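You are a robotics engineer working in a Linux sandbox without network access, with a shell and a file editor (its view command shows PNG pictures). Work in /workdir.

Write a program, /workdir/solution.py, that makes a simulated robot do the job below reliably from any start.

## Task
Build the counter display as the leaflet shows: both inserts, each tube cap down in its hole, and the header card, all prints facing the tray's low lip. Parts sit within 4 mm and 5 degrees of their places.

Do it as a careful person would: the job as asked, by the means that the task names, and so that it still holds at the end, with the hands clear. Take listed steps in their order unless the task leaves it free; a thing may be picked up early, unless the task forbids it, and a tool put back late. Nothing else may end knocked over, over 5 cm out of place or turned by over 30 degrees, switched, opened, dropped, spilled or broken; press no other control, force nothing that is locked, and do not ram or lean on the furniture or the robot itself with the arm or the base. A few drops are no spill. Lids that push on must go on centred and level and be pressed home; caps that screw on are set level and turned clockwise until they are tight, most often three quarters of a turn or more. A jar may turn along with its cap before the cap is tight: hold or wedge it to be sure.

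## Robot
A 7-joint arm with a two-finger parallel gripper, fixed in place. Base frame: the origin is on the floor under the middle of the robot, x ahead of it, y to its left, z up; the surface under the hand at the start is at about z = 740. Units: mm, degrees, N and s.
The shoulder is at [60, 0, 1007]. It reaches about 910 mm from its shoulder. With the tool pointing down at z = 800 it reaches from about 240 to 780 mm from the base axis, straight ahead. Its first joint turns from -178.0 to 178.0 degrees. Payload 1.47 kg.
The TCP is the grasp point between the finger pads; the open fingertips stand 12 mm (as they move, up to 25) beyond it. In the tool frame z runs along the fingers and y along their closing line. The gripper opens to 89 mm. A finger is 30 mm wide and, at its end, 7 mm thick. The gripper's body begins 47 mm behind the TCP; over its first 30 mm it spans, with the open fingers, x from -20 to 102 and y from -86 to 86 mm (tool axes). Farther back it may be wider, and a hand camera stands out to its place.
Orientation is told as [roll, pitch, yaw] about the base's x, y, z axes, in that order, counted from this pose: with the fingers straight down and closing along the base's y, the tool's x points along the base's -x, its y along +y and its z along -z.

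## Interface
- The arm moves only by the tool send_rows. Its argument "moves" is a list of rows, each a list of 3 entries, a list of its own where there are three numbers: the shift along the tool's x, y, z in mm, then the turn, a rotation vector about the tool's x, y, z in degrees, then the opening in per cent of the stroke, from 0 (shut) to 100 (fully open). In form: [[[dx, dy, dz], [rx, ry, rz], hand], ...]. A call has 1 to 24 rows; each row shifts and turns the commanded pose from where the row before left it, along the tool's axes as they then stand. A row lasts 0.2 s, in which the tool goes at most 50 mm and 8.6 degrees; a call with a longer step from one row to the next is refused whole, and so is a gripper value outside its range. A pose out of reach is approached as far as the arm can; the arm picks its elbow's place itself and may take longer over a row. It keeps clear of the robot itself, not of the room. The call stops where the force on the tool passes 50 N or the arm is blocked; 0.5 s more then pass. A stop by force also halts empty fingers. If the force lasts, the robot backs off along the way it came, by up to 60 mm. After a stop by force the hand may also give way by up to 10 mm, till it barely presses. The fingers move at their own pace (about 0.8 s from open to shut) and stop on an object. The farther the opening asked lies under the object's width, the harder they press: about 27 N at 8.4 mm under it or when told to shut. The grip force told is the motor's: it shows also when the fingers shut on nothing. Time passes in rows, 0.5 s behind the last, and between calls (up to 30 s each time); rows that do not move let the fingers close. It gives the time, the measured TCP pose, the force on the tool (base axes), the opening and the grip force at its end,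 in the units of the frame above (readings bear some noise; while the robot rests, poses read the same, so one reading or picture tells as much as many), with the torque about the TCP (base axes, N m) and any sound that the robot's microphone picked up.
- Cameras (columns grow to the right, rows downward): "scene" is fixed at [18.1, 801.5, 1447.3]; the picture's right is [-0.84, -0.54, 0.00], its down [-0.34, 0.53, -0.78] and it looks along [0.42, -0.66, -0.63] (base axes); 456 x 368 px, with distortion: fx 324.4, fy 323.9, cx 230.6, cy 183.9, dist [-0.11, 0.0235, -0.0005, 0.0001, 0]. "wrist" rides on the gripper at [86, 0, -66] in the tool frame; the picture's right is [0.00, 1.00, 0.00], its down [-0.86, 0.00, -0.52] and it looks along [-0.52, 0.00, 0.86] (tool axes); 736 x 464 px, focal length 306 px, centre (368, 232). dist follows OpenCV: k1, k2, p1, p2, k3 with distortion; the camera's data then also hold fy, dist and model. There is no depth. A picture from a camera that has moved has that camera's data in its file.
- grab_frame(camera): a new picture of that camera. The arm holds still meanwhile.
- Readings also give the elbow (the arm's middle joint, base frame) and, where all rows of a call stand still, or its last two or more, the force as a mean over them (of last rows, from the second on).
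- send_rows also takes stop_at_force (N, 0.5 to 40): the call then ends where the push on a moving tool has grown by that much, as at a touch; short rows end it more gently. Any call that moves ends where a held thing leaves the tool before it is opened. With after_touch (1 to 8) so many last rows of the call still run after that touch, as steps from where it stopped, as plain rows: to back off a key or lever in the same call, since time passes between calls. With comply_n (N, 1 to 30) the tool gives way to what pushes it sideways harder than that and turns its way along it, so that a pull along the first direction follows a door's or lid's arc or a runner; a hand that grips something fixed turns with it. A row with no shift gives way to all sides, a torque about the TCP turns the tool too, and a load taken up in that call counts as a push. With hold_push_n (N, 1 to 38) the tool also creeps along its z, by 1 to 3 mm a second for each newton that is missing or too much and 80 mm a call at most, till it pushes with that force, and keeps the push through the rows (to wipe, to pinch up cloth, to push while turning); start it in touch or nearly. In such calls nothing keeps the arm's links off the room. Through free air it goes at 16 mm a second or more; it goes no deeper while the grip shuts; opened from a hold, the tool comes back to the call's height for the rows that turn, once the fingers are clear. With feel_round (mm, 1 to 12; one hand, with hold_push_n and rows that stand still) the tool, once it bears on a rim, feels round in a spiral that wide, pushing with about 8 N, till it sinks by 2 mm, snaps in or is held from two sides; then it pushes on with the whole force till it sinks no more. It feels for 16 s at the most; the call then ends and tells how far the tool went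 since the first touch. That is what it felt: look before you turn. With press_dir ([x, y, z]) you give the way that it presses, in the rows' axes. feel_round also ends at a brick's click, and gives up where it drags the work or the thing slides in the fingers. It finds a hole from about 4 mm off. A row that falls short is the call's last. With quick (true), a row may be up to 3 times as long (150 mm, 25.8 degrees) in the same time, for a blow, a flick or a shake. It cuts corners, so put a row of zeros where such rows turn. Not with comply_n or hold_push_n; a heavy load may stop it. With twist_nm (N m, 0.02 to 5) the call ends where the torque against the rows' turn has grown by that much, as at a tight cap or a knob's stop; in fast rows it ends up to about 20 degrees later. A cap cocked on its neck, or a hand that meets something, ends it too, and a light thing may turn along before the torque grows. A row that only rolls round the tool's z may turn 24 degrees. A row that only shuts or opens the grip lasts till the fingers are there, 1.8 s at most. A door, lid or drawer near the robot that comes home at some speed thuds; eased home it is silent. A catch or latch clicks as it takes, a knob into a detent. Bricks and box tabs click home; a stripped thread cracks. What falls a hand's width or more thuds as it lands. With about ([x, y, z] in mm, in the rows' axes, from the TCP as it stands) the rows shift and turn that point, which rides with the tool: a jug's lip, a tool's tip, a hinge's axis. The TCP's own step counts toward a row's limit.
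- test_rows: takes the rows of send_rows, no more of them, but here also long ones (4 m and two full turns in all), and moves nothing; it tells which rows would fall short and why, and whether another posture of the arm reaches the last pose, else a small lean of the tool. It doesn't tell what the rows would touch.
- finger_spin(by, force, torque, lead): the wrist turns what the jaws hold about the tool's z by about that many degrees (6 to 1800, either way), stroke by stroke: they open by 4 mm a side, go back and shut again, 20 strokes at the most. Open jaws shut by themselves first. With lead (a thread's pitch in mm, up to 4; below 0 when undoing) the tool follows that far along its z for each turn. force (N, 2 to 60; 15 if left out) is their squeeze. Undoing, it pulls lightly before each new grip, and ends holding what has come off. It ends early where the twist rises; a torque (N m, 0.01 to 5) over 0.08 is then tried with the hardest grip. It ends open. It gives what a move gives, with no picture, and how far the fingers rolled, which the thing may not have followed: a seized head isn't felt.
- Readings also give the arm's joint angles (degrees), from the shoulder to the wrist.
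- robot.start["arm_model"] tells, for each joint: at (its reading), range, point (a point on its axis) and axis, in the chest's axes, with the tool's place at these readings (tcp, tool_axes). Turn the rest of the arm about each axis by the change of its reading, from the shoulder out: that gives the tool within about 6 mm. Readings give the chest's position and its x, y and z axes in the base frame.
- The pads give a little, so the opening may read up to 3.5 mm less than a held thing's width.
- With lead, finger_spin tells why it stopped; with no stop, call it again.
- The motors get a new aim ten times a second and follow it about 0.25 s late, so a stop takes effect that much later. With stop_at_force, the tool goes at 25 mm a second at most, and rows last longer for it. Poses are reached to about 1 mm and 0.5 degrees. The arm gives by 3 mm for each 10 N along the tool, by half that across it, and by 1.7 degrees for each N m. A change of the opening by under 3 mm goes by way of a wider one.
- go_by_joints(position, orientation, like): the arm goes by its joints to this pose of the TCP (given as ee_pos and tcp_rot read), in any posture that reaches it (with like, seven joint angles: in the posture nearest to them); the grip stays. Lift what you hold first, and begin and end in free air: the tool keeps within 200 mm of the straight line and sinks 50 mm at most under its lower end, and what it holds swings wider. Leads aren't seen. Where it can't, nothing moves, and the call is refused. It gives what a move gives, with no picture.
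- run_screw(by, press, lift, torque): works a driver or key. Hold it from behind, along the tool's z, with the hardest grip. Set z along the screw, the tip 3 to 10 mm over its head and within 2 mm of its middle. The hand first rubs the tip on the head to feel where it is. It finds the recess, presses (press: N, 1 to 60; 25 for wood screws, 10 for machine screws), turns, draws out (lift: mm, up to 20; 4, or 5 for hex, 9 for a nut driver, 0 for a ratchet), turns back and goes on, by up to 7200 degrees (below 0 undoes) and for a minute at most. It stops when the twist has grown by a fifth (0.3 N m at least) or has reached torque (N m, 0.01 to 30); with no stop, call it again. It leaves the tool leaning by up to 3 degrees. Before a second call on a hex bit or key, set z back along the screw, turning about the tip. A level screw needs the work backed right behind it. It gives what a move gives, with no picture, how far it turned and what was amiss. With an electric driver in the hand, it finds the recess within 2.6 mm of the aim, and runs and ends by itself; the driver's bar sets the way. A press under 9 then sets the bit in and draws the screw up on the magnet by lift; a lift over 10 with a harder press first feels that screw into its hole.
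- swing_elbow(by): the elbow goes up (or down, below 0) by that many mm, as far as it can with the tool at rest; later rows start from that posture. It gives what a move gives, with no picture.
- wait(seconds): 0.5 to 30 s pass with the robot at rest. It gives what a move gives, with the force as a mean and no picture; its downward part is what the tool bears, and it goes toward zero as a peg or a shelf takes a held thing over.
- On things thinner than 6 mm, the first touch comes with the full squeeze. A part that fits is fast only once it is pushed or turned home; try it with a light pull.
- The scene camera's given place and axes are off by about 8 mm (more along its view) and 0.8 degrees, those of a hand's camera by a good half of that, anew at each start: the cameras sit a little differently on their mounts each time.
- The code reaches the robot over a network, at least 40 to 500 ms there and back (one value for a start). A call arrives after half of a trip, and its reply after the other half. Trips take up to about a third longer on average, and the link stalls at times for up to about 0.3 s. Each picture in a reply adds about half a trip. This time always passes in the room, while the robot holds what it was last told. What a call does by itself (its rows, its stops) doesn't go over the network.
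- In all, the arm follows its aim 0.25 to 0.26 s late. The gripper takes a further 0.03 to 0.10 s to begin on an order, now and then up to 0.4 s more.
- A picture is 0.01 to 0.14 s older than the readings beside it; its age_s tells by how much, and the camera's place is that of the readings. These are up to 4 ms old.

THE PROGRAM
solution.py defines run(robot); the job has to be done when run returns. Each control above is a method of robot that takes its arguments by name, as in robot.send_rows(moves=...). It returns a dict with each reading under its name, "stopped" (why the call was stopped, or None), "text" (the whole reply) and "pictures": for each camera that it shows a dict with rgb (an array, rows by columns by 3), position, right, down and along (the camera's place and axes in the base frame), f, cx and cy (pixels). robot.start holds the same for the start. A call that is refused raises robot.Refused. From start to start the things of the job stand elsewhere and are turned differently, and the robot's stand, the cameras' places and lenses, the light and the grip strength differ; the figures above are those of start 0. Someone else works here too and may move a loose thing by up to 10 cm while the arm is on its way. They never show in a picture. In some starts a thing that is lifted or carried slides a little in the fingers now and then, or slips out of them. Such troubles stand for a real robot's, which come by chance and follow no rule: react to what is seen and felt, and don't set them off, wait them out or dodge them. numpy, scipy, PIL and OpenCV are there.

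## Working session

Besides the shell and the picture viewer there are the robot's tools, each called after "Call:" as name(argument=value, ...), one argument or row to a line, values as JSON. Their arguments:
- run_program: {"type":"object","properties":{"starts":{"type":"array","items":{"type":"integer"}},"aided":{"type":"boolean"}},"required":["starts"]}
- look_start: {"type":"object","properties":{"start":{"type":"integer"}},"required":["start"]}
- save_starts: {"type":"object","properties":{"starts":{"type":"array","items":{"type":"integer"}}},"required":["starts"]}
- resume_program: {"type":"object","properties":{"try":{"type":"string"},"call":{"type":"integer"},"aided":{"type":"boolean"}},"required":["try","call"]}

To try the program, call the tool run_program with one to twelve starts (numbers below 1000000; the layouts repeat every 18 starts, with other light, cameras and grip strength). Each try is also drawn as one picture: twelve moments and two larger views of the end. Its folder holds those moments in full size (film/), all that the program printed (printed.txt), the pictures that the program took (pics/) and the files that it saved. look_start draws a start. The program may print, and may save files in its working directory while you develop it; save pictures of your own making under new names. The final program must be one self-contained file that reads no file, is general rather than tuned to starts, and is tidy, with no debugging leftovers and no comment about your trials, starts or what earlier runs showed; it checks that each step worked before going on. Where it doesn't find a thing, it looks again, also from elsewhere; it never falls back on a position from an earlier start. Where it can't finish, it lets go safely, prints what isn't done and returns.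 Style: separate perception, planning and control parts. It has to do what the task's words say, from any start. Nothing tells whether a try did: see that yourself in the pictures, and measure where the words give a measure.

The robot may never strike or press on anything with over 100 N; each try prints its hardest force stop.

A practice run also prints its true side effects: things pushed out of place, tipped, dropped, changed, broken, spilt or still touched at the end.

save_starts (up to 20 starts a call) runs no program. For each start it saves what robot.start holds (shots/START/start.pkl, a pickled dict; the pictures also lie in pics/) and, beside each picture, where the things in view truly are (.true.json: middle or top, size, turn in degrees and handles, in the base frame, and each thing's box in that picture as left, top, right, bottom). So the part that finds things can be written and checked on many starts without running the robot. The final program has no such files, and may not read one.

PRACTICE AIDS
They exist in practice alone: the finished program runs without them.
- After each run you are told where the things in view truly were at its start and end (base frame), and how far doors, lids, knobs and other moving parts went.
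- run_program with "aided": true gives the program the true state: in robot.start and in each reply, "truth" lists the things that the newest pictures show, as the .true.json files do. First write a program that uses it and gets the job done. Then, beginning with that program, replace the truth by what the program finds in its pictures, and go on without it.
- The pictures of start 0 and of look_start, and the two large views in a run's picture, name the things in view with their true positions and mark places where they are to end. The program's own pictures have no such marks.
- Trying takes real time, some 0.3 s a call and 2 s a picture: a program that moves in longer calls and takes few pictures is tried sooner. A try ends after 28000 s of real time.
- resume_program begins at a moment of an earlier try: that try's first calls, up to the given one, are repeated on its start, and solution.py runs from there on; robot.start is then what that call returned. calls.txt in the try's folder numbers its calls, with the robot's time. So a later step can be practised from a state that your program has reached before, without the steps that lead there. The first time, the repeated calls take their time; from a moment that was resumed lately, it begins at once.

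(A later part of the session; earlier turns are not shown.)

```bash
cd /workdir && cat dev/src/c_see.py dev/src/d_stock.py
```

```text
# ======================================================================================
# Perception
# ======================================================================================

# How far a fit may move a thing: shifts along, then turns about, its level axes or those of the fingers.
ON_TABLE = np.array([30, 30, 0, 0, 0, 15.0])
LEANING = np.array([30, 30, 0, 3, 0, 15.0])
ASKEW = np.array([30, 30, 15, 20, 20, 15.0])
BETWEEN_PADS = np.array([10, 1, 10, 1, 10, 0.5])
DANGLING = np.array([5, 0.2, 0.15, 2, 1.2, 0])
HANGING = np.array([5, 0.15, 0.5, 2, 3, 0.1])
NESTED = np.array([1, 1, 0, 0, 0, 0.5])
IN_SLOT = np.array([1.5, 1, 0, 2, 0, 0.5])
MOUNT_SPREAD = np.array([6, 6, 12, 0.8, 0.8, 0.8])


def colour_maps(rgb, grey):
    """For each named colour, how well each pixel shows it (0 to 1), judged against the table's grey."""
    red, green, blue = np.moveaxis(np.log((rgb + 6) / (grey + 6)), -1, 0)
    hue = np.degrees(np.arctan2(blue - green, red - green))
    strength, light = np.hypot(blue - green, red - green), green

    def tint(low, high, least):
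        return ramp(hue, low - 4, low + 4) * ramp(hue, high + 4, high - 4) * ramp(strength, 0.7 * least, 1.3 * least)

    plain = ramp(strength, 0.14, 0.08)
    maps = {"plain": plain * ramp(light, -1.2, -0.9), "coloured": 1 - plain,
            "white": plain * ramp(light, 0.15, 0.3), "cap": ramp(strength, 0.34, 0.24) * ramp(light, -0.9, -0.6),
            "table": plain * ramp(light, 0.38, 0.24) * ramp(light, -1.2, -0.9),
            "paper": ramp(strength, 0.2, 0.14) * ramp(light, 0.1, 0.24),
            "pale": ramp(strength, 0.3, 0.22) * ramp(light, 0.05, 0.25),
            "brown": tint(-56, -15, 0.17) * ramp(light, -0.1, -0.3),
            "card": tint(-62, -20, 0.09) * ramp(light, 0.2, 0.0),
            "tan": tint(-74, -46, 0.24),
            "pink": tint(-22, 30, 0.13), "green": tint(-170, -98, 0.13), "blue": tint(105, 165, 0.3),
            "cream": tint(-92, -44, 0.09),
            "board": tint(-95, -35, 0.1) * ramp(strength, 0.36, 0.28) * ramp(light, -0.7, -0.5),
            "black": ramp(light, -0.8, -1.0) * ramp(strength, 0.3, 0.2)}
    maps["bright tan"] = maps["tan"] * ramp(light, -0.2, 0.0)
    maps["part"] = np.maximum(maps["coloured"], maps["white"])
    maps["print"] = np.maximum(maps["card"], maps["pale"])
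    maps.update({"cream print": np.maximum(maps["cream"], maps["brown"]), "pink print": maps["pink"],
                 "green print": maps["green"]})
    return {name: (255 * values).astype(np.uint8) for name, values in maps.items()}


class View:
    """One picture of the wrist camera, taken at a pose of the tool."""

    def __init__(self, picture, tool, eye):
        self.eye, self.given = eye, tool @ eye.given
        self.focal, self.centre = picture["f"], np.array([picture["cx"], picture["cy"]]) - 0.5
        self.rgb = cv2.GaussianBlur(np.asarray(picture["rgb"], np.float32), (0, 0), 0.6)
        self.maps = colour_maps(cv2.GaussianBlur(self.rgb, (0, 0), 0.7), self._table_grey())
        self.open = ~self._hand()

    @property
    def pose(self):
        return self.given @ self.eye.mount

    def project(self, points, pose=None):
        """The pixels of some points; those that are not in front of the lens fall far outside."""
        pose = self.pose if pose is None else pose
        seen = (points - pose[:3, 3]) @ pose[:3, :3]
        ahead = seen[..., 2:] > 15
        return np.where(ahead, seen[..., :2] / np.where(ahead, seen[..., 2:], 1) * self.focal + self.centre, -1e4)

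    def lookup(self, image, pixels):
        """The values of an image at the nearest pixels, zero outside it."""
        height, width = image.shape[:2]
        column, row = np.moveaxis(np.rint(pixels).astype(int), -1, 0)
        inside = (column > 1) & (column < width - 2) & (row > 1) & (row < height - 2)
        return image[row * inside, column * inside] * inside

    def colours(self, pixels):
        return cv2.remap(self.rgb, pixels.astype(np.float32), None, cv2.INTER_LINEAR, borderMode=cv2.BORDER_REPLICATE)

    def hides(self, things, points):
        """Which points lie behind or in any of the things, or close to the outline of a held one."""
        into, half = solids(things)
        half = half + np.reshape([1.5 * (thing.rest == "held") for thing in things for _ in thing.shape.boxes], (-1, 1))
        start, end = placed(into, self.pose[None, :3, 3]), placed(into, points)
        along = end - start + 1e-9
        low, high = (-half[:, None] - start) / along, (half[:, None] - start) / along
        enters, leaves = np.minimum(low, high).max(-1), np.maximum(low, high).min(-1)
        return ((enters < leaves) & (enters < 0.995) & (leaves > 0)).any(0)

    def cover(self, thing):
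        """Takes a thing's outline out of the part of the picture that is looked at."""
        corners = thing.shape.corners
        spokes = np.linspace(corners, corners.mean(0), 12).reshape(-1, 3)
        pixels = self.project(placed(thing.pose, spokes))
        pixels = pixels[pixels[:, 0] > -1e4]
        if len(pixels) > 2:
            mask = np.zeros(self.open.shape, np.uint8)
            cv2.fillConvexPoly(mask, cv2.convexHull(pixels.astype(np.int32)), 1)
            self.open = self.open & (cv2.dilate(mask, np.ones((5, 5), np.uint8)) == 0)

    def _table_grey(self):
        """The table's colour in this picture: the commonest one near the last known."""
        pixels = self.project(lattice(range(400, 780, 6), range(-330, 560, 6), [self.eye.table]))
        pixels = pixels[self.lookup(np.ones(self.rgb.shape[:2], bool), pixels)]
        if len(pixels) > 150:
            seen = np.log(self.colours(pixels[:, None])[:, 0] + 6)
            seen = seen[seen[:, 1] > np.log(55)]
            grey = np.median(seen, 0) if self.eye.grey is None else np.log(self.eye.grey + 6)
            for spread in (0.14, 0.08, 0.06):
                off = seen - grey
                alike = seen[(np.ptp(off, axis=1) < spread) & (np.abs(off[:, 1]) < 0.3)]
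                if len(alike) > 60:
                    grey = np.median(alike, 0)
            if self.eye.grey is None:
                self.eye.grey = np.exp(grey) - 6
            return (np.exp(grey) - 6).astype(np.float32)
        return np.float32([120, 120, 120] if self.eye.grey is None else self.eye.grey)

    def _hand(self):
        black = (self.maps["black"] > 128).astype(np.uint8)
        black[:int(self.centre[1]) + 25] = 0
        black = cv2.morphologyEx(black, cv2.MORPH_OPEN, np.ones((7, 7), np.uint8))
        black = cv2.morphologyEx(black, cv2.MORPH_CLOSE, np.ones((9, 9), np.uint8))
        return cv2.dilate(black, np.ones((9, 9), np.uint8)) > 0


@dataclass
class Edges:
    """Points of a thing, in its own axes, with the edges found for them in one view."""
    view: View
    points: np.ndarray
    normals: np.ndarray
    pixels: np.ndarray
    sought: int

    def misfit(self, pose, camera=None):
        return ((self.view.project(placed(pose, self.points), camera) - self.pixels) * self.normals).sum(1)


def silhouette(view, thing):
    """Points along a thing's outline in a view, with the outward normals there."""
    points, normals, hulls = [], [], []
    for corners in thing.shape.pieces:
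        pixels = view.project(placed(thing.pose, corners))
        if pixels.min() <= -1e4:
            return np.zeros((0, 3)), np.zeros((0, 2))
        first = cv2.convexHull(pixels.astype(np.float32), returnPoints=False)[:, 0]
        second = np.roll(first, -1)
        sides = pixels[second] - pixels[first]
        outward = unit(sides[:, ::-1] * (1, -1))
        outward *= np.sign((outward * (pixels[first] - pixels[first].mean(0))).sum(1, keepdims=True))
        ends = np.r_[0, np.cumsum(np.minimum(np.linalg.norm(sides, axis=1), 300))]
        side, share = np.divmod(np.interp(np.arange(1, ends[-1], 3), ends, np.arange(len(ends))), 1)
        side = side.astype(int)
        points.append(corners[first[side]] + share[:, None] * (corners[second[side]] - corners[first[side]]))
        normals.append(outward[side])
        hulls.append((outward, (outward * pixels[first]).sum(1)))
    points, normals = np.vstack(points), np.vstack(normals)
    pixels = view.project(placed(thing.pose, points))
    outer = np.all([(pixels @ outward.T - levels).max(1) > -0.15 for outward, levels in hulls], axis=0)
    return points[outer], normals[outer]


def rim_line(view, thing, rim):
    """The points of a rim that face the camera, with the normals that lead away from its colour."""
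    pixels, ahead, outside = (view.project(placed(thing.pose, rim.points + step))
                              for step in (0, np.cross(rim.outward, rim.facing), rim.outward))
    normals = unit((ahead - pixels)[:, ::-1] * (1, -1))
    normals *= np.sign(((outside - pixels) * normals).sum(1, keepdims=True))
    seen = ((placed(inverse(thing.pose), view.pose[None, :3, 3]) - rim.points) * rim.facing).sum(1) > 0
    return rim.points[seen], normals[seen]


def find_edges(view, thing, line, colour, reach, blockers, beyond=None):
    """Seeks, along each normal of a line, the strongest step from a colour to another, or to a darker or paler one."""
    points, normals = line
    world = placed(thing.pose, points)
    pixels = view.project(world)
    free = view.lookup(view.open, pixels) & ~view.hides(blockers, world)
    points, normals, pixels = points[free], normals[free], pixels[free]
    if not len(points):
        return Edges(view, points, normals, pixels, 0)
    offsets = np.arange(-reach, reach + 0.01, 0.25)
    along = lambda extra: pixels[:, None] + normals[:, None] * (offsets[None, :, None] + extra)
    step = np.linalg.norm(view.colours(along(0.9)) - view.colours(along(-0.9)), axis=-1)
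    inner, outer = (view.lookup(view.maps[colour], along(extra)).astype(int) for extra in (-2.2, 2.2))
    ends = outer < inner - 80
    if beyond == "darker":
        ends |= view.colours(along(2.2)).sum(-1) < 0.82 * view.colours(along(-2.2)).sum(-1)
    elif beyond == "paler":
        ends |= view.colours(along(2.2)).min(-1) > 1.18 * view.colours(along(-2.2)).min(-1)
    peak = (step >= np.roll(step, 1, 1)) & (step >= np.roll(step, -1, 1)) & (np.abs(offsets) < reach)
    merit = step * (peak & ends & (inner > 110) & view.lookup(view.open, along(2.2))) * (1 - 0.3 * np.abs(offsets) / reach)
    best, rows = merit.argmax(1).clip(1, len(offsets) - 2), np.arange(len(points))
    before, here, after = (step[rows, best + k] for k in (-1, 0, 1))
    offset = offsets[best] + 0.125 * (after - before) / np.maximum(2 * here - before - after, 1e-3)
    found = merit[rows, best] > 9
    return Edges(view, points[found], normals[found], (pixels + normals * offset[:, None])[found], len(points))


def edges_of(view, thing, reach, blockers):
    """The edges of a thing in a view. Those that lie in shadow or against a like colour are left out."""
    shape, facing = thing.shape, -unit(view.pose[:3, 3] - thing.middle) @ thing.pose[:3, 1]
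    (points, normals), rims = silhouette(view, thing), shape.rims
    wanted = np.full(len(points), thing.rest in shape.rests)
    if thing.kind == "card":
        wanted[:] = facing > 0.2
        rims = rims if abs(facing) < 0.06 else []
        blockers = [*blockers, block_of(thing)] if thing.rest == "upright" else blockers
    elif thing.is_tube:
        dangling = thing.rest == "held" and abs(facing) < 0.2
        wanted = (thing.rest == "lying") | ((points[:, 2] > CAP_HEIGHT) & (not dangling))
        rims = rims if dangling else rims[:1]
    lines = [((points[wanted], normals[wanted]), shape.colour, "darker" if thing.is_tube else None)]
    lines += [(rim_line(view, thing, rim), rim.colour, rim.beyond) for rim in rims]
    return [find_edges(view, thing, line, colour, reach, blockers, beyond) for line, colour, beyond in lines if len(line[0])]


def adjusted(misfit, values, spread, scale):
    """The values, expected within a spread around zero, that make the misfits small; outliers count for little."""
    errors = misfit(values)
    slopes = np.stack([(misfit(values + 0.01 * step) - errors) / 0.01 for step in np.eye(len(values))], axis=1)
    change = np.zeros(len(values))
    for _ in range(8):
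        weighted = slopes.T / (1 + ((errors + slopes @ change) / scale) ** 2)
        change = -np.linalg.solve(weighted @ slopes + np.diag(spread ** -2.0), weighted @ errors + values / spread ** 2)
    return values + change


@dataclass
class Fit:
    """A thing at a fitted pose, with how many of its edges were found there, and their share of those in view."""
    thing: Thing
    count: int
    share: float


def nudged(thing, twist, pivot=None):
    """A thing's pose after a twist in the axes of a pivot, by default the level ones at its origin."""
    pivot = frame(thing.pose[:3, 3], heading(thing.pose)) if pivot is None else pivot
    return pivot @ twisted(twist) @ inverse(pivot) @ thing.pose


class Eye:
    """Finds things in views. Learns how the camera really sits on the hand and how high the table is."""

    def __init__(self, picture, tool):
        camera = frame(picture["position"])
        camera[:3, :3] = Rotation.from_matrix(np.transpose([picture["right"], picture["down"], picture["along"]])).as_matrix()
        self.given, self.mount = inverse(tool) @ camera, np.eye(4)
        self.table = TABLE_HEIGHT
        self.grey = None

    def resting(self, kind, rest, x, y, yaw):
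        return Thing(kind, frame((x, y, self.table), yaw) @ SHAPES[kind].rests[rest][0], rest)

    @staticmethod
    def likeness(views, patches, poses):
        """For each pose, how well the views show the patches (0 to 1); unseen patches count for little."""
        total = np.zeros(len(poses))
        for patch in patches:
            world = placed(poses, patch.points)
            shown, seen = np.zeros(world.shape[:2]), np.zeros(world.shape[:2])
            for view in views:
                pixels = view.project(world)
                weight = view.lookup(view.open, pixels).astype(float)
                if patch.facing is not None:
                    sight = unit(view.pose[:3, 3] - world)
                    weight *= ramp((sight * (poses[:, :3, :3] @ patch.facing)[:, None]).sum(-1), 0.08, 0.3)
                shown += weight * view.lookup(view.maps[patch.colour], pixels) / 255
                seen += weight
            share = (shown if patch.shown else seen - shown) / np.maximum(seen, 1e-6)
            trust = np.minimum(seen, 1)
            total += np.log(0.02 + 0.98 * ((share * trust).sum(1) + 0.1) / (trust.sum(1) + 0.3))
        return np.exp(total / len(patches))

    def shows(self, views, thing):
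        """How well the views show a thing at its pose; a tube may lie on either face."""
        poses = [thing.pose, thing.pose @ frame(yaw=180)] if thing.is_tube else [thing.pose]
        return self.likeness(views, thing.shape.rests[thing.rest][1], np.array(poses)).max()

    def misses(self, view, thing, others):
        """Whether a view shows the whole place of a thing that rests on the table, and the thing is not there."""
        if thing.rest not in thing.shape.rests:
            return False
        points = placed(thing.pose, thing.shape.rests[thing.rest][1][1].points)
        sight = view.pose[:3, 3] - thing.middle
        if np.linalg.norm(sight) > 520 or unit(sight) @ (-thing.pose[:3, 1] if thing.kind == "card" else (0, 0, 1)) < 0.45:
            return False
        clear = view.lookup(view.open, view.project(points)) & ~view.hides(others, points)
        return clear.all() and self.shows([view], thing) < 0.35

    def search(self, views, kind, rest, area, count=1):
        """The likeliest places of a kind of thing in an area (x range, y range), as (likeness, thing)."""
        shape = SHAPES[kind]
        lie, patches = shape.rests[rest]
        yaws = np.arange(*shape.headings, dtype=float)

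        def rated(places, used):
            poses = np.tile(np.eye(4), (len(places), 1, 1))
            poses[:, :3, :3] = Rotation.from_euler("z", places[:, 2:], degrees=True).as_matrix()
            poses[:, :2, 3], poses[:, 2, 3] = places[:, :2], self.table
            return np.concatenate([self.likeness(views, used, part @ lie)
                                   for part in np.array_split(poses, len(poses) // 20000 + 1)])

        spots = lattice(np.arange(*area[0], shape.grain), np.arange(*area[1], shape.grain), [-90])
        spots = spots[rated(spots, patches[:1]) > 0.4]
        places = np.c_[np.repeat(spots[:, :2], len(yaws), 0), np.tile(yaws, len(spots))]
        if len(places):
            places = places[rated(places, patches[1:2]) > 0.5]
        if not len(places):
            return []
        scores, found = rated(places, patches), []
        around = lattice(*[np.linspace(-0.7, 0.7, 5)] * 3) * (shape.grain, shape.grain, shape.headings[2])
        while len(found) < count and scores.max() > 0.3:
            near = places[scores.argmax()] + around
            fine = rated(near, patches)
            best = near[fine >= fine.max() - 0.01].mean(0)
            found.append((fine.max(), self.resting(kind, rest, *best)))
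            local = placed(inverse(frame((*best[:2], 0), best[2])), places)[:, :2]
            scores[(np.abs(local) < np.abs(placed(lie, shape.corners)[:, :2]).max(0) + 12).all(1)] = 0
        return sorted(found, key=lambda entry: -entry[0])

    def fit(self, views, thing, freedom=ON_TABLE, blockers=(), reaches=(7, 4, 2, 2), pivot=None):
        """Moves a thing till its edges lie on those in the views."""
        axes = np.eye(6)[freedom > 0]
        values, moved = np.zeros(len(axes)), thing
        for reach in reaches:
            edges = [found for view in views for found in edges_of(view, moved, reach, blockers)]

            def misfit(trial):
                pose = nudged(thing, trial @ axes, pivot)
                return np.concatenate([[]] + [found.misfit(pose) for found in edges])

            values = adjusted(misfit, values, axes @ freedom, max(0.5, reach / 4))
            moved = thing.at(nudged(thing, values @ axes, pivot))
        count = sum((np.abs(found.misfit(moved.pose)) < 1).sum() for found in edges)
        return Fit(moved, count, count / max(20, sum(found.sought for found in edges)))

    def best_fit(self, view, thing, freedom, starts, blockers=(), pivot=None):
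        """Of the fits that begin at some twists away from a thing's pose, the one that explains most edges."""
        fits = [self.fit([view], thing.at(nudged(thing, np.array(start, float), pivot)), freedom, blockers,
                         (12, 7, 4, 2, 2), pivot) for start in starts]
        return max(fits, key=lambda fit: (fit.share > thing.shape.sure, fit.count))

    def calibrate(self, views, things, blockers=(), reaches=(6, 4, 2, 2)):
        """Fits the camera's mount and the places of some things on the table to the views, all at once."""
        spread = np.r_[MOUNT_SPREAD, np.tile(ON_TABLE[[0, 1, 5]], len(things))]

        def posed(trial):
            return [nudged(thing, np.r_[x, y, 0, 0, 0, yaw]) for thing, (x, y, yaw) in zip(things, trial[6:].reshape(-1, 3))]

        for reach in reaches:
            pairs = [(thing, found) for thing in things for view in views
                     for found in edges_of(view, thing, reach, [other for other in blockers if other is not thing])]

            def misfit(trial):
                cameras = {view: view.given @ twisted(trial) for view in views}
                poses = dict(zip(things, posed(trial)))
                return np.concatenate([found.misfit(poses[thing], cameras[found.view]) for thing, found in pairs])

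            start = np.r_[twist_between(np.eye(4), self.mount), np.zeros(3 * len(things))]
            values = adjusted(misfit, start, spread, max(0.5, reach / 4))
            for thing, pose in zip(things, posed(values)):
                thing.pose = pose
            self.mount = twisted(values)


WORK_AREA = ((200, 1050), (-560, 780))
LIKELY, SUPPORTED = 0.62, 0.3
PARTS = collections.Counter(["card", "tray", *INSERT_HEIGHTS, *[colour + " tube" for row in TUBE_ROWS.values() for colour in row]])


def area_around(point, radius):
    return [(value - radius, value + radius) for value in point[:2]]


def masked(views, things):
    """Copies of some views in which the things are not looked at."""
    copies = [copy.copy(view) for view in views]
    for view, thing in itertools.product(copies, things):
        view.cover(thing)
    return copies


def standing_freedom(thing):
    return LEANING if thing.kind == "card" else ON_TABLE


def variants(thing):
    """The poses that a thing's colours don't tell apart."""
    return [thing, thing.at(thing.pose @ frame(yaw=180))] if thing.kind == "tray" else [thing]


def facing_print(eye, views, tube):
    """The tube, turned over about its axis if its dark label is on the other side."""
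    label, brightness = lattice((-6, 0, 6), [0], (45, 55, 65)), []
    plain = lattice((-9, 0, 9), [0], [90])
    for view in views:
        side = unit(view.pose[:3, 3] - tube.middle) @ tube.pose[:3, 1]
        spots = [view.project(placed(tube.pose, points + (0, np.sign(side) * depth, 0)))
                 for points, depth in ((label, 6), (plain, 2))]
        if abs(side) > 0.5 and all(view.lookup(view.open, pixels).all() for pixels in spots):
            dark, light = (np.percentile(view.colours(pixels[:, None]).sum(-1), 30) for pixels in spots)
            brightness.append(np.sign(side) * (dark / light - 0.72))
    return tube if np.sum(brightness) >= 0 else tube.at(tube.pose @ frame(yaw=180))


def fills_hole(view, tube):
    """Whether a tube is in the hole in which it should stand; an empty hole is far darker than the insert's top."""
    rings = (circle(radius, (0, 0, HOLE_DEPTH)) for radius in (HOLE_RADIUS / 3, HOLE_RADIUS + 6))
    hole, top = (np.median(view.colours(view.project(placed(tube.pose, ring))[:, None]).sum(-1)) for ring in rings)
    return hole > 0.48 * top


def sightings(eye, views, kind, area, others, count=1):
    """Up to count things of a kind that rest on the table in an area, best first; others are known and not sought."""
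    views = masked(views, [other for other in others if other.kind in ("leaflet", "card") or other.rest == "held"])
    rated = []
    for rest in SHAPES[kind].rests:
        for likeness, rough in eye.search(views, kind, rest, area, count + 3):
            for variant in variants(rough) if likeness > LIKELY else []:
                fit = eye.fit(views, variant, standing_freedom(variant), [other for other in others if other.kind != "block"])
                likeness = eye.shows(views, fit.thing)
                if likeness > LIKELY and fit.share > SUPPORTED:
                    rated.append((likeness * fit.share, fit.thing))
    found = []
    for _, thing in sorted(rated, key=lambda entry: -entry[0]):
        if len(found) < count and all(np.linalg.norm(thing.middle - other.middle) > 22 for other in found + others):
            found.append(facing_print(eye, views, thing) if thing.is_tube else thing)
    return found


def stock_of(eye, views):
    """Finds everything on the table in the first views, and the camera's mount with it."""

    def roughly(kind, seen, count=1, rest="upright"):
        return [thing for likeness, thing in eye.search(seen, kind, rest, WORK_AREA, count) if likeness > LIKELY]

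    tall = roughly("leaflet", views) + roughly("card", views)
    clear = masked(views, tall)
    flat = roughly("tray", clear) + roughly("tall insert", clear, 2)
    tubes = [tube for kind, count in PARTS.items() if "lying" in SHAPES[kind].rests
             for tube in roughly(kind, masked(clear, flat), count, "lying")]
    if tubes:
        eye.calibrate(clear, tubes, reaches=(12, 9, 6, 4, 2))
    things = roughly("leaflet", views) + roughly("tin", views)
    for kind, count in PARTS.items():
        things += sightings(eye, views, kind, WORK_AREA, things, count)
    return things + [block_of(thing) for thing in things if thing.kind == "card"]
```

```bash
cd /workdir && cat dev/src/e_plan.py
```

```text
# ======================================================================================
# Planning
# ======================================================================================

FINGERS_DOWN = np.diag([1.0, -1, -1, 1])
CAMERA_AT, CAMERA_SLANT = np.array([86.0, 0, -66]), 31.0
FINGER_HALF_WIDTH, STROKE = 15.0, 89.0
TRAVEL_MARGIN, TABLE_MARGIN = 16.0, 24.0


def hand(at, yaw, tilt=0.0):
    """A tool pose with the camera on the side of the azimuth yaw; tilt swings the fingers away from that side."""
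    return frame(at, yaw, tilt) @ FINGERS_DOWN


def fingertip(width):
    """How far the fingertips stand beyond the TCP at an opening."""
    return np.sqrt(55 ** 2 - (width / 2 - 8.84) ** 2) - 30.04


def hand_balls(width):
    """Balls (x, y, z, radius) in the tool's axes that cover the hand."""
    tip, pad = fingertip(width), width / 2
    finger = [*[(x, pad + y, tip - z, 0) for x in both(FINGER_HALF_WIDTH) for y in (0, 7) for z in (0, 11)],
              *[(x, pad + 3.5, tip - z, 3.5) for x in (-8, 0, 8) for z in (3.5, 11)],
              *[(x, pad + 6.5, tip - z, 7) for x in both(9) for z in (22, 33)],
              *[(x, pad + 12, tip - 45, 12) for x in both(8)], (0, pad + 25, tip - 63, 20), (0, pad / 2 + 36, -77, 23),
              (0, 18, -102, 40), (-49, 15, -100, 18), (-49, 15, -128, 18)]
    body = [(0, 0, -135, 45), (95, 0, -76, 30), (60, 0, -88, 27), (55, 0, -125, 27),
            (0, 0, -175, 48), (0, 0, -215, 52), (0, 0, -250, 55)]
    return np.r_[finger, np.multiply(finger, (1, -1, 1, 1)), body]


def part_balls(thing):
    """Balls (x, y, z, radius) in a part's axes that mark out its surface."""
    if thing.is_tube:
        heights = np.linspace(CAP_RADIUS, TUBE_LENGTH - 2, 8)
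        return np.r_[[(side * (x - r), 0, z, r + 0.5) for x, r, z in zip(*tube_section(heights), heights) for side in (-1, 1)],
                     np.c_[circle(CAP_RADIUS, (0, 0, 0), 6), np.zeros(6)]]
    low, high = thing.shape.corners.min(0), thing.shape.corners.max(0)
    points = lattice(*[np.linspace(a, b, int((b - a) / 18) + 2) if b - a > 5 else [0] for a, b in zip(low, high)])
    return np.c_[points, np.full(len(points), CARD_THICKNESS / 2 * (thing.kind == "card"))]


def gaps(points, boxes):
    """The distance from each point to the nearest box; below zero inside one."""
    into, half = boxes
    flat = points.reshape(-1, 3)
    low, high = flat.min(0), flat.max(0)
    near = np.linalg.norm(np.maximum(np.abs(placed(into, (low + high)[None] / 2)[:, 0]) - half, 0), axis=1)
    near = near < np.linalg.norm(high - low) / 2 + 130
    beyond = np.abs(placed(into[near], flat)) - half[near, None]
    distance = np.linalg.norm(np.maximum(beyond, 0), axis=-1) + np.minimum(beyond.max(-1), 0)
    return distance.min(0, initial=130).reshape(points.shape[:-1])


class Kinematics:
    """The arm's joints, with the elbow up and the third joint at zero wherever a posture is chosen."""

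    POINTS = np.array([(0, 0, 0), (0, 0, 0), (0, 0, 293), (52.5, 0, 293), (-25, 0, 635.5), (-25, 0, 635.5),
                       (-101, 0, 732.5)])
    TOOL = frame((-101, 0, 882.3), yaw=180)
    LOW = np.array([-165, -108, -1, 30, -150, 12, -166])
    HIGH = np.array([165, 110, 1, 168, 150, 165, 166])
    SWEEP = np.array([10, 10, 6, 8, 5, 5, 2.5])

    def __init__(self, shoulder):
        self.shoulder = np.asarray(shoulder, float)

    def forward(self, joints):
        """The tool poses, and points along the forearm, for rows of joint angles."""
        joints = np.radians(np.atleast_2d(joints))
        chain, places = frame(self.shoulder), []
        for index, point in enumerate(self.POINTS):
            places.append(np.broadcast_to(placed(chain, point[None]), (len(joints), 1, 3)))
            a, b = (0, 1) if index % 2 == 0 else (2, 0)
            turn = np.tile(np.eye(4), (len(joints), 1, 1))
            turn[:, a, a] = turn[:, b, b] = np.cos(joints[:, index])
            turn[:, b, a] = np.sin(joints[:, index])
            turn[:, a, b] = -turn[:, b, a]
            turn[:, :3, 3] = point - turn[:, :3, :3] @ point
            chain = chain @ turn
        return chain @ self.TOOL, places[3] + np.linspace(0.4, 1, 4)[:, None] * (places[5] - places[3])

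    def posture(self, pose, like=None):
        """Joint angles that reach a pose, nearest to some others; None where there are none."""
        last = np.radians(np.arange(-168, 169, 1.5))
        cos, sin = np.cos(last)[:, None], np.sin(last)[:, None]
        along = pose[:3, 2]
        offset, hinge = sin * pose[:3, 1] - cos * pose[:3, 0], -sin * pose[:3, 0] - cos * pose[:3, 1]
        wrist = pose[:3, 3] - 246.8 * along + 76 * offset - self.shoulder
        upper, fore = np.hypot(52.5, 293), np.hypot(77.5, 342.5)
        upper_slant, fore_slant = np.arctan2(52.5, 293), np.arctan2(77.5, 342.5)
        stretch = ((wrist ** 2).sum(1) - upper ** 2 - fore ** 2) / (2 * upper * fore)
        bend = np.arccos(np.clip(stretch, -1, 1))
        base = np.arctan2(wrist[:, 1], wrist[:, 0])
        lift = (np.arctan2(np.hypot(wrist[:, 0], wrist[:, 1]), wrist[:, 2]) - upper_slant
                - np.arctan2(fore * np.sin(bend), upper + fore * np.cos(bend)))
        elbow = bend + upper_slant + fore_slant
        forearm = np.c_[np.sin(lift + elbow) * np.cos(base), np.sin(lift + elbow) * np.sin(base), np.cos(lift + elbow)]
        side = np.c_[-np.sin(base), np.cos(base), 0 * base]
        roll = np.arctan2(-(hinge * np.cross(side, forearm)).sum(1), (hinge * side).sum(1))
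        pitch = np.arctan2(-(offset * forearm).sum(1), forearm @ along)
        angles = np.degrees(np.c_[base, lift, 0 * base, elbow, roll, pitch, last])
        skew = (forearm * hinge).sum(1)
        found = [angles[i] + skew[i] / (skew[i] - skew[i + 1]) * wrapped(angles[i + 1] - angles[i])
                 for i in np.nonzero((skew[:-1] < 0) != (skew[1:] < 0))[0]]
        found = [joints for joints in found if (joints >= self.LOW).all() and (joints <= self.HIGH).all()]
        like = np.array([0, 0, 0, 90, 0, 90, 0]) if like is None else like
        return min(found, key=lambda joints: self.travel(joints, like), default=None)

    def travel(self, start, end):
        """About how far the hand sweeps between two postures."""
        return np.linalg.norm((np.asarray(start) - end) * self.SWEEP, axis=-1)

    def between(self, start, end, step):
        return np.linspace(start, end, int(self.travel(start, end) / step) + 2)

    def azimuth(self, point):
        return np.degrees(np.arctan2(*(point[:2] - self.shoulder[:2])[::-1]))

    def outward(self, point):
        return unit((point - self.shoulder) * (1, 1, 0))


class Space:
    """The free room for the arm with one opening and one load among some things."""

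    def __init__(self, kinematics, table, things, width, load=None, hold=None):
        self.kinematics, self.table = kinematics, table
        base = frame(kinematics.shoulder * (1, 1, 0) + (0, 0, 900))
        into, half = solids(things)
        self.boxes = np.r_[into, [inverse(base)]], np.r_[half, [(70, 70, 170)]]
        self.balls = hand_balls(width)
        if load is not None:
            balls = part_balls(load)
            self.balls = np.r_[self.balls, np.c_[placed(hold, balls[:, :3]), balls[:, 3]]]

    def clearance(self, joints, table_margin=0.0):
        """For rows of joint angles, the least distance to the things or to a level over the table."""
        poses, forearm = self.kinematics.forward(joints)
        points = np.concatenate([placed(poses, self.balls[:, :3]), forearm], axis=1)
        radii = np.r_[self.balls[:, 3], np.full(forearm.shape[1], 60)]
        return (np.minimum(gaps(points, self.boxes), points[..., 2] - self.table - table_margin) - radii).min(1)

    def route(self, start, goal):
        """Postures that lead freely and low from one to another, or None."""
        for margin, extra in ((TRAVEL_MARGIN, None), (TRAVEL_MARGIN, 0), (TRAVEL_MARGIN, 150), (TRAVEL_MARGIN / 2, 300)):
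            path = self._shortest(np.array([start, goal] + ([] if extra is None else self._vias(start, goal, extra))), margin)
            if path is not None:
                return path
        return None

    def _vias(self, start, goal, extra):
        """Postures above and nearer than the direct way, and some more at random around it."""
        kinematics, chance = self.kinematics, np.random.default_rng(extra)
        swings = (0, 1, 0, 0, 0, 0, 0) * np.array([[4], [8], [13]]) if extra else []
        vias = [start + share * (goal - start) - swing for share in (0, 0.5, 1) for swing in swings]
        offsets = [(share, back, 0, up) for share in (0, 0.33, 0.67, 1) for back in (0, 70, 160)
                   for up in (0, 25, 55, 95, 140, 200, 270)]
        offsets += list(chance.uniform((0, -120, -150, 0), (1, 220, 150, 220), (extra, 4)))
        for share, back, aside, up in offsets:
            joints = start + share * (goal - start)
            pose = kinematics.forward(joints)[0][0]
            out = kinematics.outward(pose[:3, 3])
            via = kinematics.posture(shifted(pose, np.cross((0, 0, 1), out) * aside - out * back + (0, 0, up)), joints)
            if via is not None:
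                vias += [via] + [np.r_[via[:6], end[6]] for end in (start, goal) if abs(end[6] - via[6]) > 30]
        return vias

    def _shortest(self, nodes, margin):
        """The shortest free way from the first node to the second; the margin may taper toward both."""
        kinematics = self.kinematics
        ends = kinematics.forward(nodes[:2])[0][:, :3, 3]
        tight = self.clearance(nodes[:2], TABLE_MARGIN)

        def free(joints):
            away = np.linalg.norm(kinematics.forward(joints)[0][:, None, :3, 3] - ends, axis=-1)
            return self.clearance(joints, TABLE_MARGIN) >= np.minimum(margin, (tight - 2 + 0.08 * away).min(1))

        nodes = nodes[np.r_[True, True, free(nodes)[2:]]]
        heights = kinematics.forward(nodes)[0][:, 2, 3]
        costs = kinematics.travel(nodes[:, None], nodes[None]) + 60 + 0.4 * np.abs(heights[:, None] - heights)
        checked = set()
        for _ in range(600):
            before = dijkstra(costs, indices=1, return_predecessors=True)[1]
            path = [0]
            while path[-1] > 1 or len(path) == 1:
                path.append(before[path[-1]])
            if path[-1] < 0:
                return None
            for a, b in zip(path, path[1:]):
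                if (a, b) not in checked and not free(kinematics.between(nodes[a], nodes[b], 16)).all():
                    costs[a, b] = costs[b, a] = 0
                    break
                checked.add((a, b))
            else:
                return nodes[path]
        return None


@dataclass
class Grasp:
    """How the hand takes a part. hold is the part's pose in the tool's axes; the pads align a thin part with them."""
    pose: np.ndarray
    hold: np.ndarray
    width: float
    opening: float
    release: float
    cost: float
    sideways: bool = False


@dataclass
class Station:
    """A tool pose at a part, and the pose before it from which a straight line leads there."""
    pose: np.ndarray
    way: np.ndarray
    before: np.ndarray
    cost: float


@dataclass
class Move:
    """The way of a part from where it rests, its origin, to a target."""
    thing: Thing
    origin: Thing
    grasp: Grasp
    pick: Station
    target: Thing
    put: Station

    @property
    def cost(self):
        return self.grasp.cost + self.pick.cost + self.put.cost


def top_grasp(thing, side, along, tilt, lean, depth, widths, cost):
    """A grasp over the top of an upright part, across its thickness.

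    side: the azimuth of the camera in the part's axes; along: how far toward it the fingers are;
    tilt: within the part's plane; lean: out of it; widths: the part's, before taking, after letting go
    """
    pinch = frame((0, 0, thing.shape.corners[:, 2].max() - depth), side) @ frame((along, 0, 0))
    tool = hand((0, 0, 0), 0, tilt) @ frame((0, 0, -fingertip(widths[0])))
    leaning = pinch @ frame(roll=lean) @ tool
    cost += 0.4 * abs(along) + 1.5 * abs(tilt) + 6 * abs(lean)
    return Grasp(thing.pose @ leaning, inverse(leaning if thing.kind in INSERT_HEIGHTS else pinch @ tool), *widths, cost)


def insert_grasps(insert, firm):
    """Grasps of an insert; the firm ones are upright, near the middle and shallow enough for the tray."""

    def widths(lean):
        width = INSERT_WIDTH + 0.22 * abs(lean)
        return width, width + 17, width + 13

    depth = 17 if insert.kind == "tall insert" else 11
    if firm:
        return [top_grasp(insert, side, along, 0, 0, depth, widths(0), 0) for side in (0, 180) for along in (0, 20, -20, 40, -40)]
    return [top_grasp(insert, side, along, tilt, lean, 15, widths(lean), 0) for side in (0, 180)
            for along in (0, 30, -30, 60, -60) for tilt in (0, 20, -20, 35, -35) for lean in (0, 6, -6, 12, -12, 18, -18)]


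def card_grasps(card):
    """Grasps of the card; those from which the camera sees the near edge from top to bottom come first."""
    widths = (CARD_THICKNESS, 30, 22)
    grasps = [top_grasp(card, side, along, tilt, lean, 22, widths, 0) for side in (0, 180) for along in (25, 45, 65, 0, -30, -60)
              for tilt in (0, 15, -15, 30, -30, 45, -45) for lean in (0, 3, -3, 6, -6, 9, -9)]
    for grasp in grasps:
        grasp.cost += 60 * (abs(placed(inverse(grasp.hold), CAMERA_AT[None])[0, 0]) < CARD_WIDTH / 2 + 12)
    return grasps


def crimp_grasps(tube, best_side):
    return [top_grasp(tube, side, 0, tilt, 0, 16, (5, 30, 22), 80 * (side != best_side))
            for side in (0, 180) for tilt in (0, 12, -12)]


def flank_grasp(tube, table, side, tilt, along, lean, cost):
    """A grasp of a lying tube by its flanks, with the fingers' lowest corner just over the table.

    side: 0 puts the camera over the crimp; along: how far from the tube's middle toward the crimp;
    tilt: over the tube's axis; lean: across it
    """
    axis = tube.pose[:3, 2]
    level = frame((*tube.middle[:2], table + 1.5), np.degrees(np.arctan2(axis[1], axis[0])))
    width = 2 * tube_section(TUBE_LENGTH / 2 + along)[0]
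    opening = width + (12 if lean else 16)
    heel = np.copysign(FINGER_HALF_WIDTH, tilt)
    reach = FINGER_HALF_WIDTH * (1 if side == 0 else -1) - heel
    pose = (level @ frame((along, 0, 0), side)
            @ frame((-reach * np.cos(np.radians(tilt)), 0, (opening / 2 + 7) * np.sin(np.radians(abs(lean)))), roll=lean)
            @ hand((0, 0, 0), 0, tilt) @ frame((-heel, 0, -fingertip(width))))
    return Grasp(pose, inverse(pose) @ tube.pose, width, opening, opening + 4, cost, sideways=True)


def raising_grasps(tube, table):
    """Grasps from which a lying tube can be stood on its cap: the hand leans over the crimp."""
    return [flank_grasp(tube, table, 0, tilt, along, 0, 1.5 * (27 - tilt) + along)
            for tilt in (27, 21, 15, 9) for along in (2, 12)]


def shifting_grasps(tube, table, leans=(0, 10, -10)):
    """Grasps with which a lying tube can be laid elsewhere; they lean only where the tube is round."""
    return [flank_grasp(tube, table, side, tilt, along, lean, abs(tilt) + abs(along - 2) + 8 * abs(lean))
            for side in (0, 180) for tilt in (0, 15, -15, 30, -30, -45) for along in (2, -15, -30)
            for lean in leans if along == -30 or not lean]


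class Planner:
    """Chooses grasps, places to set things down, and places to look from."""

    def __init__(self, kinematics, eye, things):
        self.kinematics, self.eye, self.things = kinematics, eye, things
        self.ground = None

    def mark_ground(self):
        """Takes the area among the things, as they stand now, as the part of the table that may be used."""
        feet = np.vstack([placed(thing.pose, thing.shape.corners) for thing in self.things])
        self.ground = cv2.convexHull(feet[feet[:, 2] < self.eye.table + 60, :2].astype(np.float32))

    def space(self, width, load=None, hold=None, without=()):
        things = [thing for thing in self.things if thing not in without and thing.rest != "held"]
        return Space(self.kinematics, self.eye.table, things, width, load, hold)

    def outer_end(self, pose):
        """0 where a pose's x axis points away from the robot, else 180."""
        return 0 if pose[:3, 0] @ self.kinematics.outward(pose[:3, 3]) > 0 else 180

    def next_move(self, thing, goals):
        """The first move on a thing's way to one of its goals, or None where there is no way."""
        if thing.kind == "card":
            return self._move(thing, thing, card_grasps(thing), goals)
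        if not thing.is_tube:
            def direct(insert):
                return self._move(thing, insert, insert_grasps(insert, True), goals)

            return (direct(thing) or self._move(thing, thing, insert_grasps(thing, False), self.spots(thing), direct)
                    or self._move(thing, thing, insert_grasps(thing, False), goals))
        side = self.outer_end(goals[0][1].pose)

        def plant(tube):
            return self._move(thing, tube, crimp_grasps(tube, side), goals)

        def stand(tube):
            return self._move(thing, tube, raising_grasps(tube, self.eye.table), self.spots(thing, tube, True), plant)

        if thing.rest != "lying":
            return plant(thing) or self._move(thing, thing, crimp_grasps(thing, side), self.spots(thing, thing, True), plant)
        return stand(thing) or self._move(thing, thing, shifting_grasps(thing, self.eye.table), self.spots(thing), stand)

    def clearing_move(self, tube, display):
        """The move that lays a tube elsewhere if the parts of the display would leave no room to take it."""
        later = Planner(self.kinematics, self.eye, self.things + display)
        later.ground, table = self.ground, self.eye.table

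        def stand(lying):
            return later._move(tube, lying, raising_grasps(lying, table), later.spots(tube, lying, True), enough=1)

        if tube.rest != "lying" or any(later.pick_station(tube, tube, grasp, spare=3)
                                       for grasp in raising_grasps(tube, table) + shifting_grasps(tube, table, [0])):
            return None
        return self._move(tube, tube, shifting_grasps(tube, table), later.spots(tube), stand)

    def redirected(self, move, targets):
        """A move, whose thing is in the hand, with the first of some targets that can be reached; or None."""
        for _, target in targets:
            put = self.put_station(move.thing, target, move.grasp)
            if put is not None:
                return replace(move, target=target, put=put)
        return None

    def resting_places(self, move):
        """Where a held thing can be let go other than in the display, the best first."""
        if move.thing.kind != "card":
            if move.thing.is_tube and move.target.rest != "lying":
                yield from self.spots(move.thing, standing=True)
            yield from self.spots(move.thing, move.origin)
        yield 0, move.origin

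    def _move(self, real, thing, grasps, targets, onward=None, enough=4):
        """The best of the first few moves that bring a thing to a target from which it can go on."""
        picks = ((grasp, self.pick_station(real, thing, grasp)) for grasp in sorted(grasps, key=lambda grasp: grasp.cost))
        picks = (pick for pick in picks if pick[1] is not None)
        picks = list(itertools.islice(picks, 4 if onward or thing.rest == "lying" else None))
        moves = []
        for extra, target in targets if picks else ():
            own = [Move(real, thing.at(thing.pose), grasp, pick, target, put) for grasp, pick in picks
                   if (put := self.put_station(real, target, grasp)) is not None]
            after = onward(target) if own and onward else None
            if own and (onward is None or after is not None):
                for move in own:
                    move.put.cost += extra + 0.03 * self.kinematics.travel(move.pick.before, move.put.before)
                    move.put.cost += after.cost if after else 0
                moves.append(min(own, key=lambda move: move.cost))
            if len(moves) >= enough:
                break
        return min(moves, key=lambda move: move.cost, default=None)

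    def pick_station(self, real, thing, grasp, spare=0.0):
        rise = {"card": 34, "tall insert": 45, "low insert": 45}.get(thing.kind, 70 if grasp.sideways else 45)
        return self.station(grasp.pose, [(0, 0, rise)], self.space(grasp.opening + 2 * spare, without=[real]))

    def put_station(self, real, target, grasp):
        pose = target.pose @ inverse(grasp.hold)
        if target.rest != "built":
            away = [-55 * pose[:3, 2] + (0, 0, 20)] if grasp.sideways and target.rest == "upright" else []
            return self.station(pose, [(0, 0, 45)] + away, self.space(max(grasp.opening, grasp.release), without=[real]))
        space = self.space(grasp.release, without=[real])
        if target.kind == "low insert":
            return self.parting(real, pose, grasp) and self.station(raised(pose, 36), [(0, 0, 30)], space)
        rise = {"card": 66, "tall insert": 52}.get(target.kind, HOLE_DEPTH + 22)
        return self.station(pose, [(0, 0, rise)], space, least=0.5)

    def parting(self, insert, pose, grasp):
        """The station at which the low insert is let go, for the tool pose that would put it in its place; or None.

        No finger fits between the inserts. The rear one stays over the tall insert, and the low one is
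        tipped forward, as far as the arm can reach, to bring its front edge down to the tray's lip.
        """
        tray = next(thing for thing in self.things if thing.kind == "tray")
        edge = tray.pose @ frame((0, INSERT_PLACES[insert.kind] + INSERT_WIDTH / 2, TRAY_FLOOR))
        tips = lattice(both(FINGER_HALF_WIDTH), both(grasp.width / 2), [fingertip(grasp.width)])
        gripped, space = placed(inverse(grasp.hold), tips)[:, 2].min(), self.space(grasp.release, without=[insert])
        lifts = (frame((0, 0, INSERT_HEIGHTS["tall insert"] + 1 - gripped * np.cos(np.radians(tip))), roll=tip)
                 for tip in (16, 12, 8, 4, 0))
        stations = (self.station(edge @ lift @ inverse(edge) @ pose, [(0, 0, 42)], space, least=0.5) for lift in lifts)
        return next(filter(None, stations), None)

    def touch_station(self, point, yaw, opening):
        """The station at which upright fingers touch a point, or None."""
        pose = hand(point + fingertip(opening) * UP, yaw)
        station = self.station(raised(pose, 3), [(0, 0, 40)], self.space(opening))
        return station and replace(station, pose=pose)

    def station(self, pose, ways, space, least=1.0):
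        """The station at a pose if straight lines from it along all the ways are free; the first is the way in."""
        joints = self.kinematics.posture(pose)
        ends = [] if joints is None else [self.kinematics.posture(shifted(pose, way), joints) for way in ways]
        if not ends or any(end is None or self.kinematics.travel(joints, end) > 450 for end in ends):
            return None
        clearance = space.clearance(np.vstack([np.linspace(joints, end, 5) for end in ends]))
        if clearance.min() < least or clearance[4] < 5:
            return None
        stretched, wound = 50 - min(joints[3], ends[0][3]), abs(joints[6]) - 140
        cost = 3 * max(0, 10 - clearance[1:].min()) + 2 * max(0, stretched) + max(0, wound)
        return Station(pose, np.array(ways[-1], float), ends[0], cost)

    def spots(self, real, thing=None, standing=False):
        """Free places on the table for a thing, each with its cost, the best first."""
        thing = thing or real
        low, high = self.ground.min(0)[0], self.ground.max(0)[0]
        places = lattice(np.arange(low[0], high[0], 25), np.arange(low[1], high[1], 25), [self.eye.table])
        reach = np.linalg.norm((places - self.kinematics.shoulder)[:, :2], axis=1)
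        inside = np.array([cv2.pointPolygonTest(self.ground, tuple(place[:2]), True) for place in places])
        usable = (reach > 320) & (reach < 690) & (inside > 25)
        places, reach, inside = places[usable], reach[usable], inside[usable]
        lying = thing.rest == "lying" and not standing
        lie = inverse(frame((*thing.middle[:2], self.eye.table))) @ thing.pose if lying else frame(yaw=heading(thing.pose))
        boxes = solids([other for other in self.things if other is not real and other.rest != "held"])
        outline = part_balls(thing)[::2]
        spots = []
        for yaw in range(-180, 180, 30):
            turned = frame(yaw=yaw) @ lie
            room = (gaps(places[:, None] + placed(turned, outline[:, :3]), boxes) - outline[:, 3]).min(1)
            cost = (0.12 * np.linalg.norm((places - thing.middle)[:, :2], axis=1) + 0.5 * np.maximum(0, 90 - room)
                    + 0.5 * np.maximum(0, 90 - inside) + 0.3 * np.maximum(0, reach - 600) + 0.05 * abs(yaw) * (not standing))
            spots += [(price, shifted(turned, place)) for price, place in zip(cost[room > 18], places[room > 18])]
        for price, pose in sorted(spots, key=lambda spot: spot[0])[:900]:
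            yield price, thing.at(pose, "lying" if lying else "upright")

    def looking(self, camera, yaw, tilt):
        """The tool pose that puts the camera at a point."""
        pose = hand((0, 0, 0), yaw, tilt)
        return shifted(pose, camera - pose[:3, :3] @ CAMERA_AT)

    def survey_poses(self, turn=0.0):
        """Tool poses, above everything on the table, from which the camera sees all of it."""
        stops = ((45, 350, 0, -31), (42, 520, 0, -40), (10, 500, 0, -40), (-22, 480, 0, -40), (-25, 350, 0, -31),
                 (-10, 230, -80, -31), (10, 370, 0, -31))
        poses = []
        for azimuth, reach, yaw, tilt in stops:
            camera = frame(self.kinematics.shoulder * (1, 1, 0), azimuth + turn) @ (reach, 0, self.eye.table + 435, 1)
            poses.append(self.looking(camera[:3], azimuth + turn + yaw, tilt))
        return poses

    def vantage(self, space, point, distances, yaws, tilts):
        """The first free posture in which the camera has a point ahead, above the fingers in its picture."""
        return self.first_free(space, (self.looking(point - distance * hand((0, 0, 0), yaw, tilt + CAMERA_SLANT - 8)[:3, 2],
                                                    yaw, tilt)
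                                       for distance, tilt, yaw in itertools.product(distances, tilts, yaws)))

    def first_free(self, space, poses):
        """The posture for the first of some tool poses that is in easy reach and well clear of everything; or None."""
        for joints in map(self.kinematics.posture, poses):
            if joints is not None and joints[3] > 40 and space.clearance(joints, TABLE_MARGIN)[0] > TRAVEL_MARGIN + 8:
                return joints
        return None


@dataclass
class Place:
    """Where a part belongs: its pose in the axes of the part that bears it, and how far it sinks into that one."""
    kind: str
    base: Thing
    offset: np.ndarray
    depth: float
    part: Thing = None
    done: bool = False

    @property
    def pose(self):
        return self.base.pose @ self.offset

    def goals(self):
        turns = (0, 180) if self.kind in INSERT_HEIGHTS else (0,)
        return [(0, Thing(self.kind, self.pose @ frame(yaw=turn), "built")) for turn in turns]


def display_places(planner, tray, inserts):
    """The places in the leaflet's order. A row is filled from its inner end, so the camera sees the free holes."""
    places = [Place(kind, tray, frame((0, INSERT_PLACES[kind], TRAY_FLOOR)), TRAY_RIM - TRAY_FLOOR) for kind in INSERT_HEIGHTS]
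    for kind, colours in TUBE_ROWS.items():
        row = [Place(colour + " tube", inserts[kind], frame((x, 0, INSERT_HEIGHTS[kind] - HOLE_DEPTH)), HOLE_DEPTH)
               for colour, x in zip(colours, HOLE_XS)]
        places += row if planner.outer_end(tray.pose) == 0 else row[::-1]
    return places + [Place("card", tray, frame((0, SLOT_MIDDLE, TRAY_FLOOR)), TRAY_RIM - TRAY_FLOOR)]


def finished_display(planner, tray):
    """The inserts and the tubes as they will stand in the tray."""
    inserts = {kind: Thing(kind, tray.pose @ frame((0, y, TRAY_FLOOR))) for kind, y in INSERT_PLACES.items()}
    return [Thing(place.kind, place.pose, "built") for place in display_places(planner, tray, inserts)[:-1]]
```

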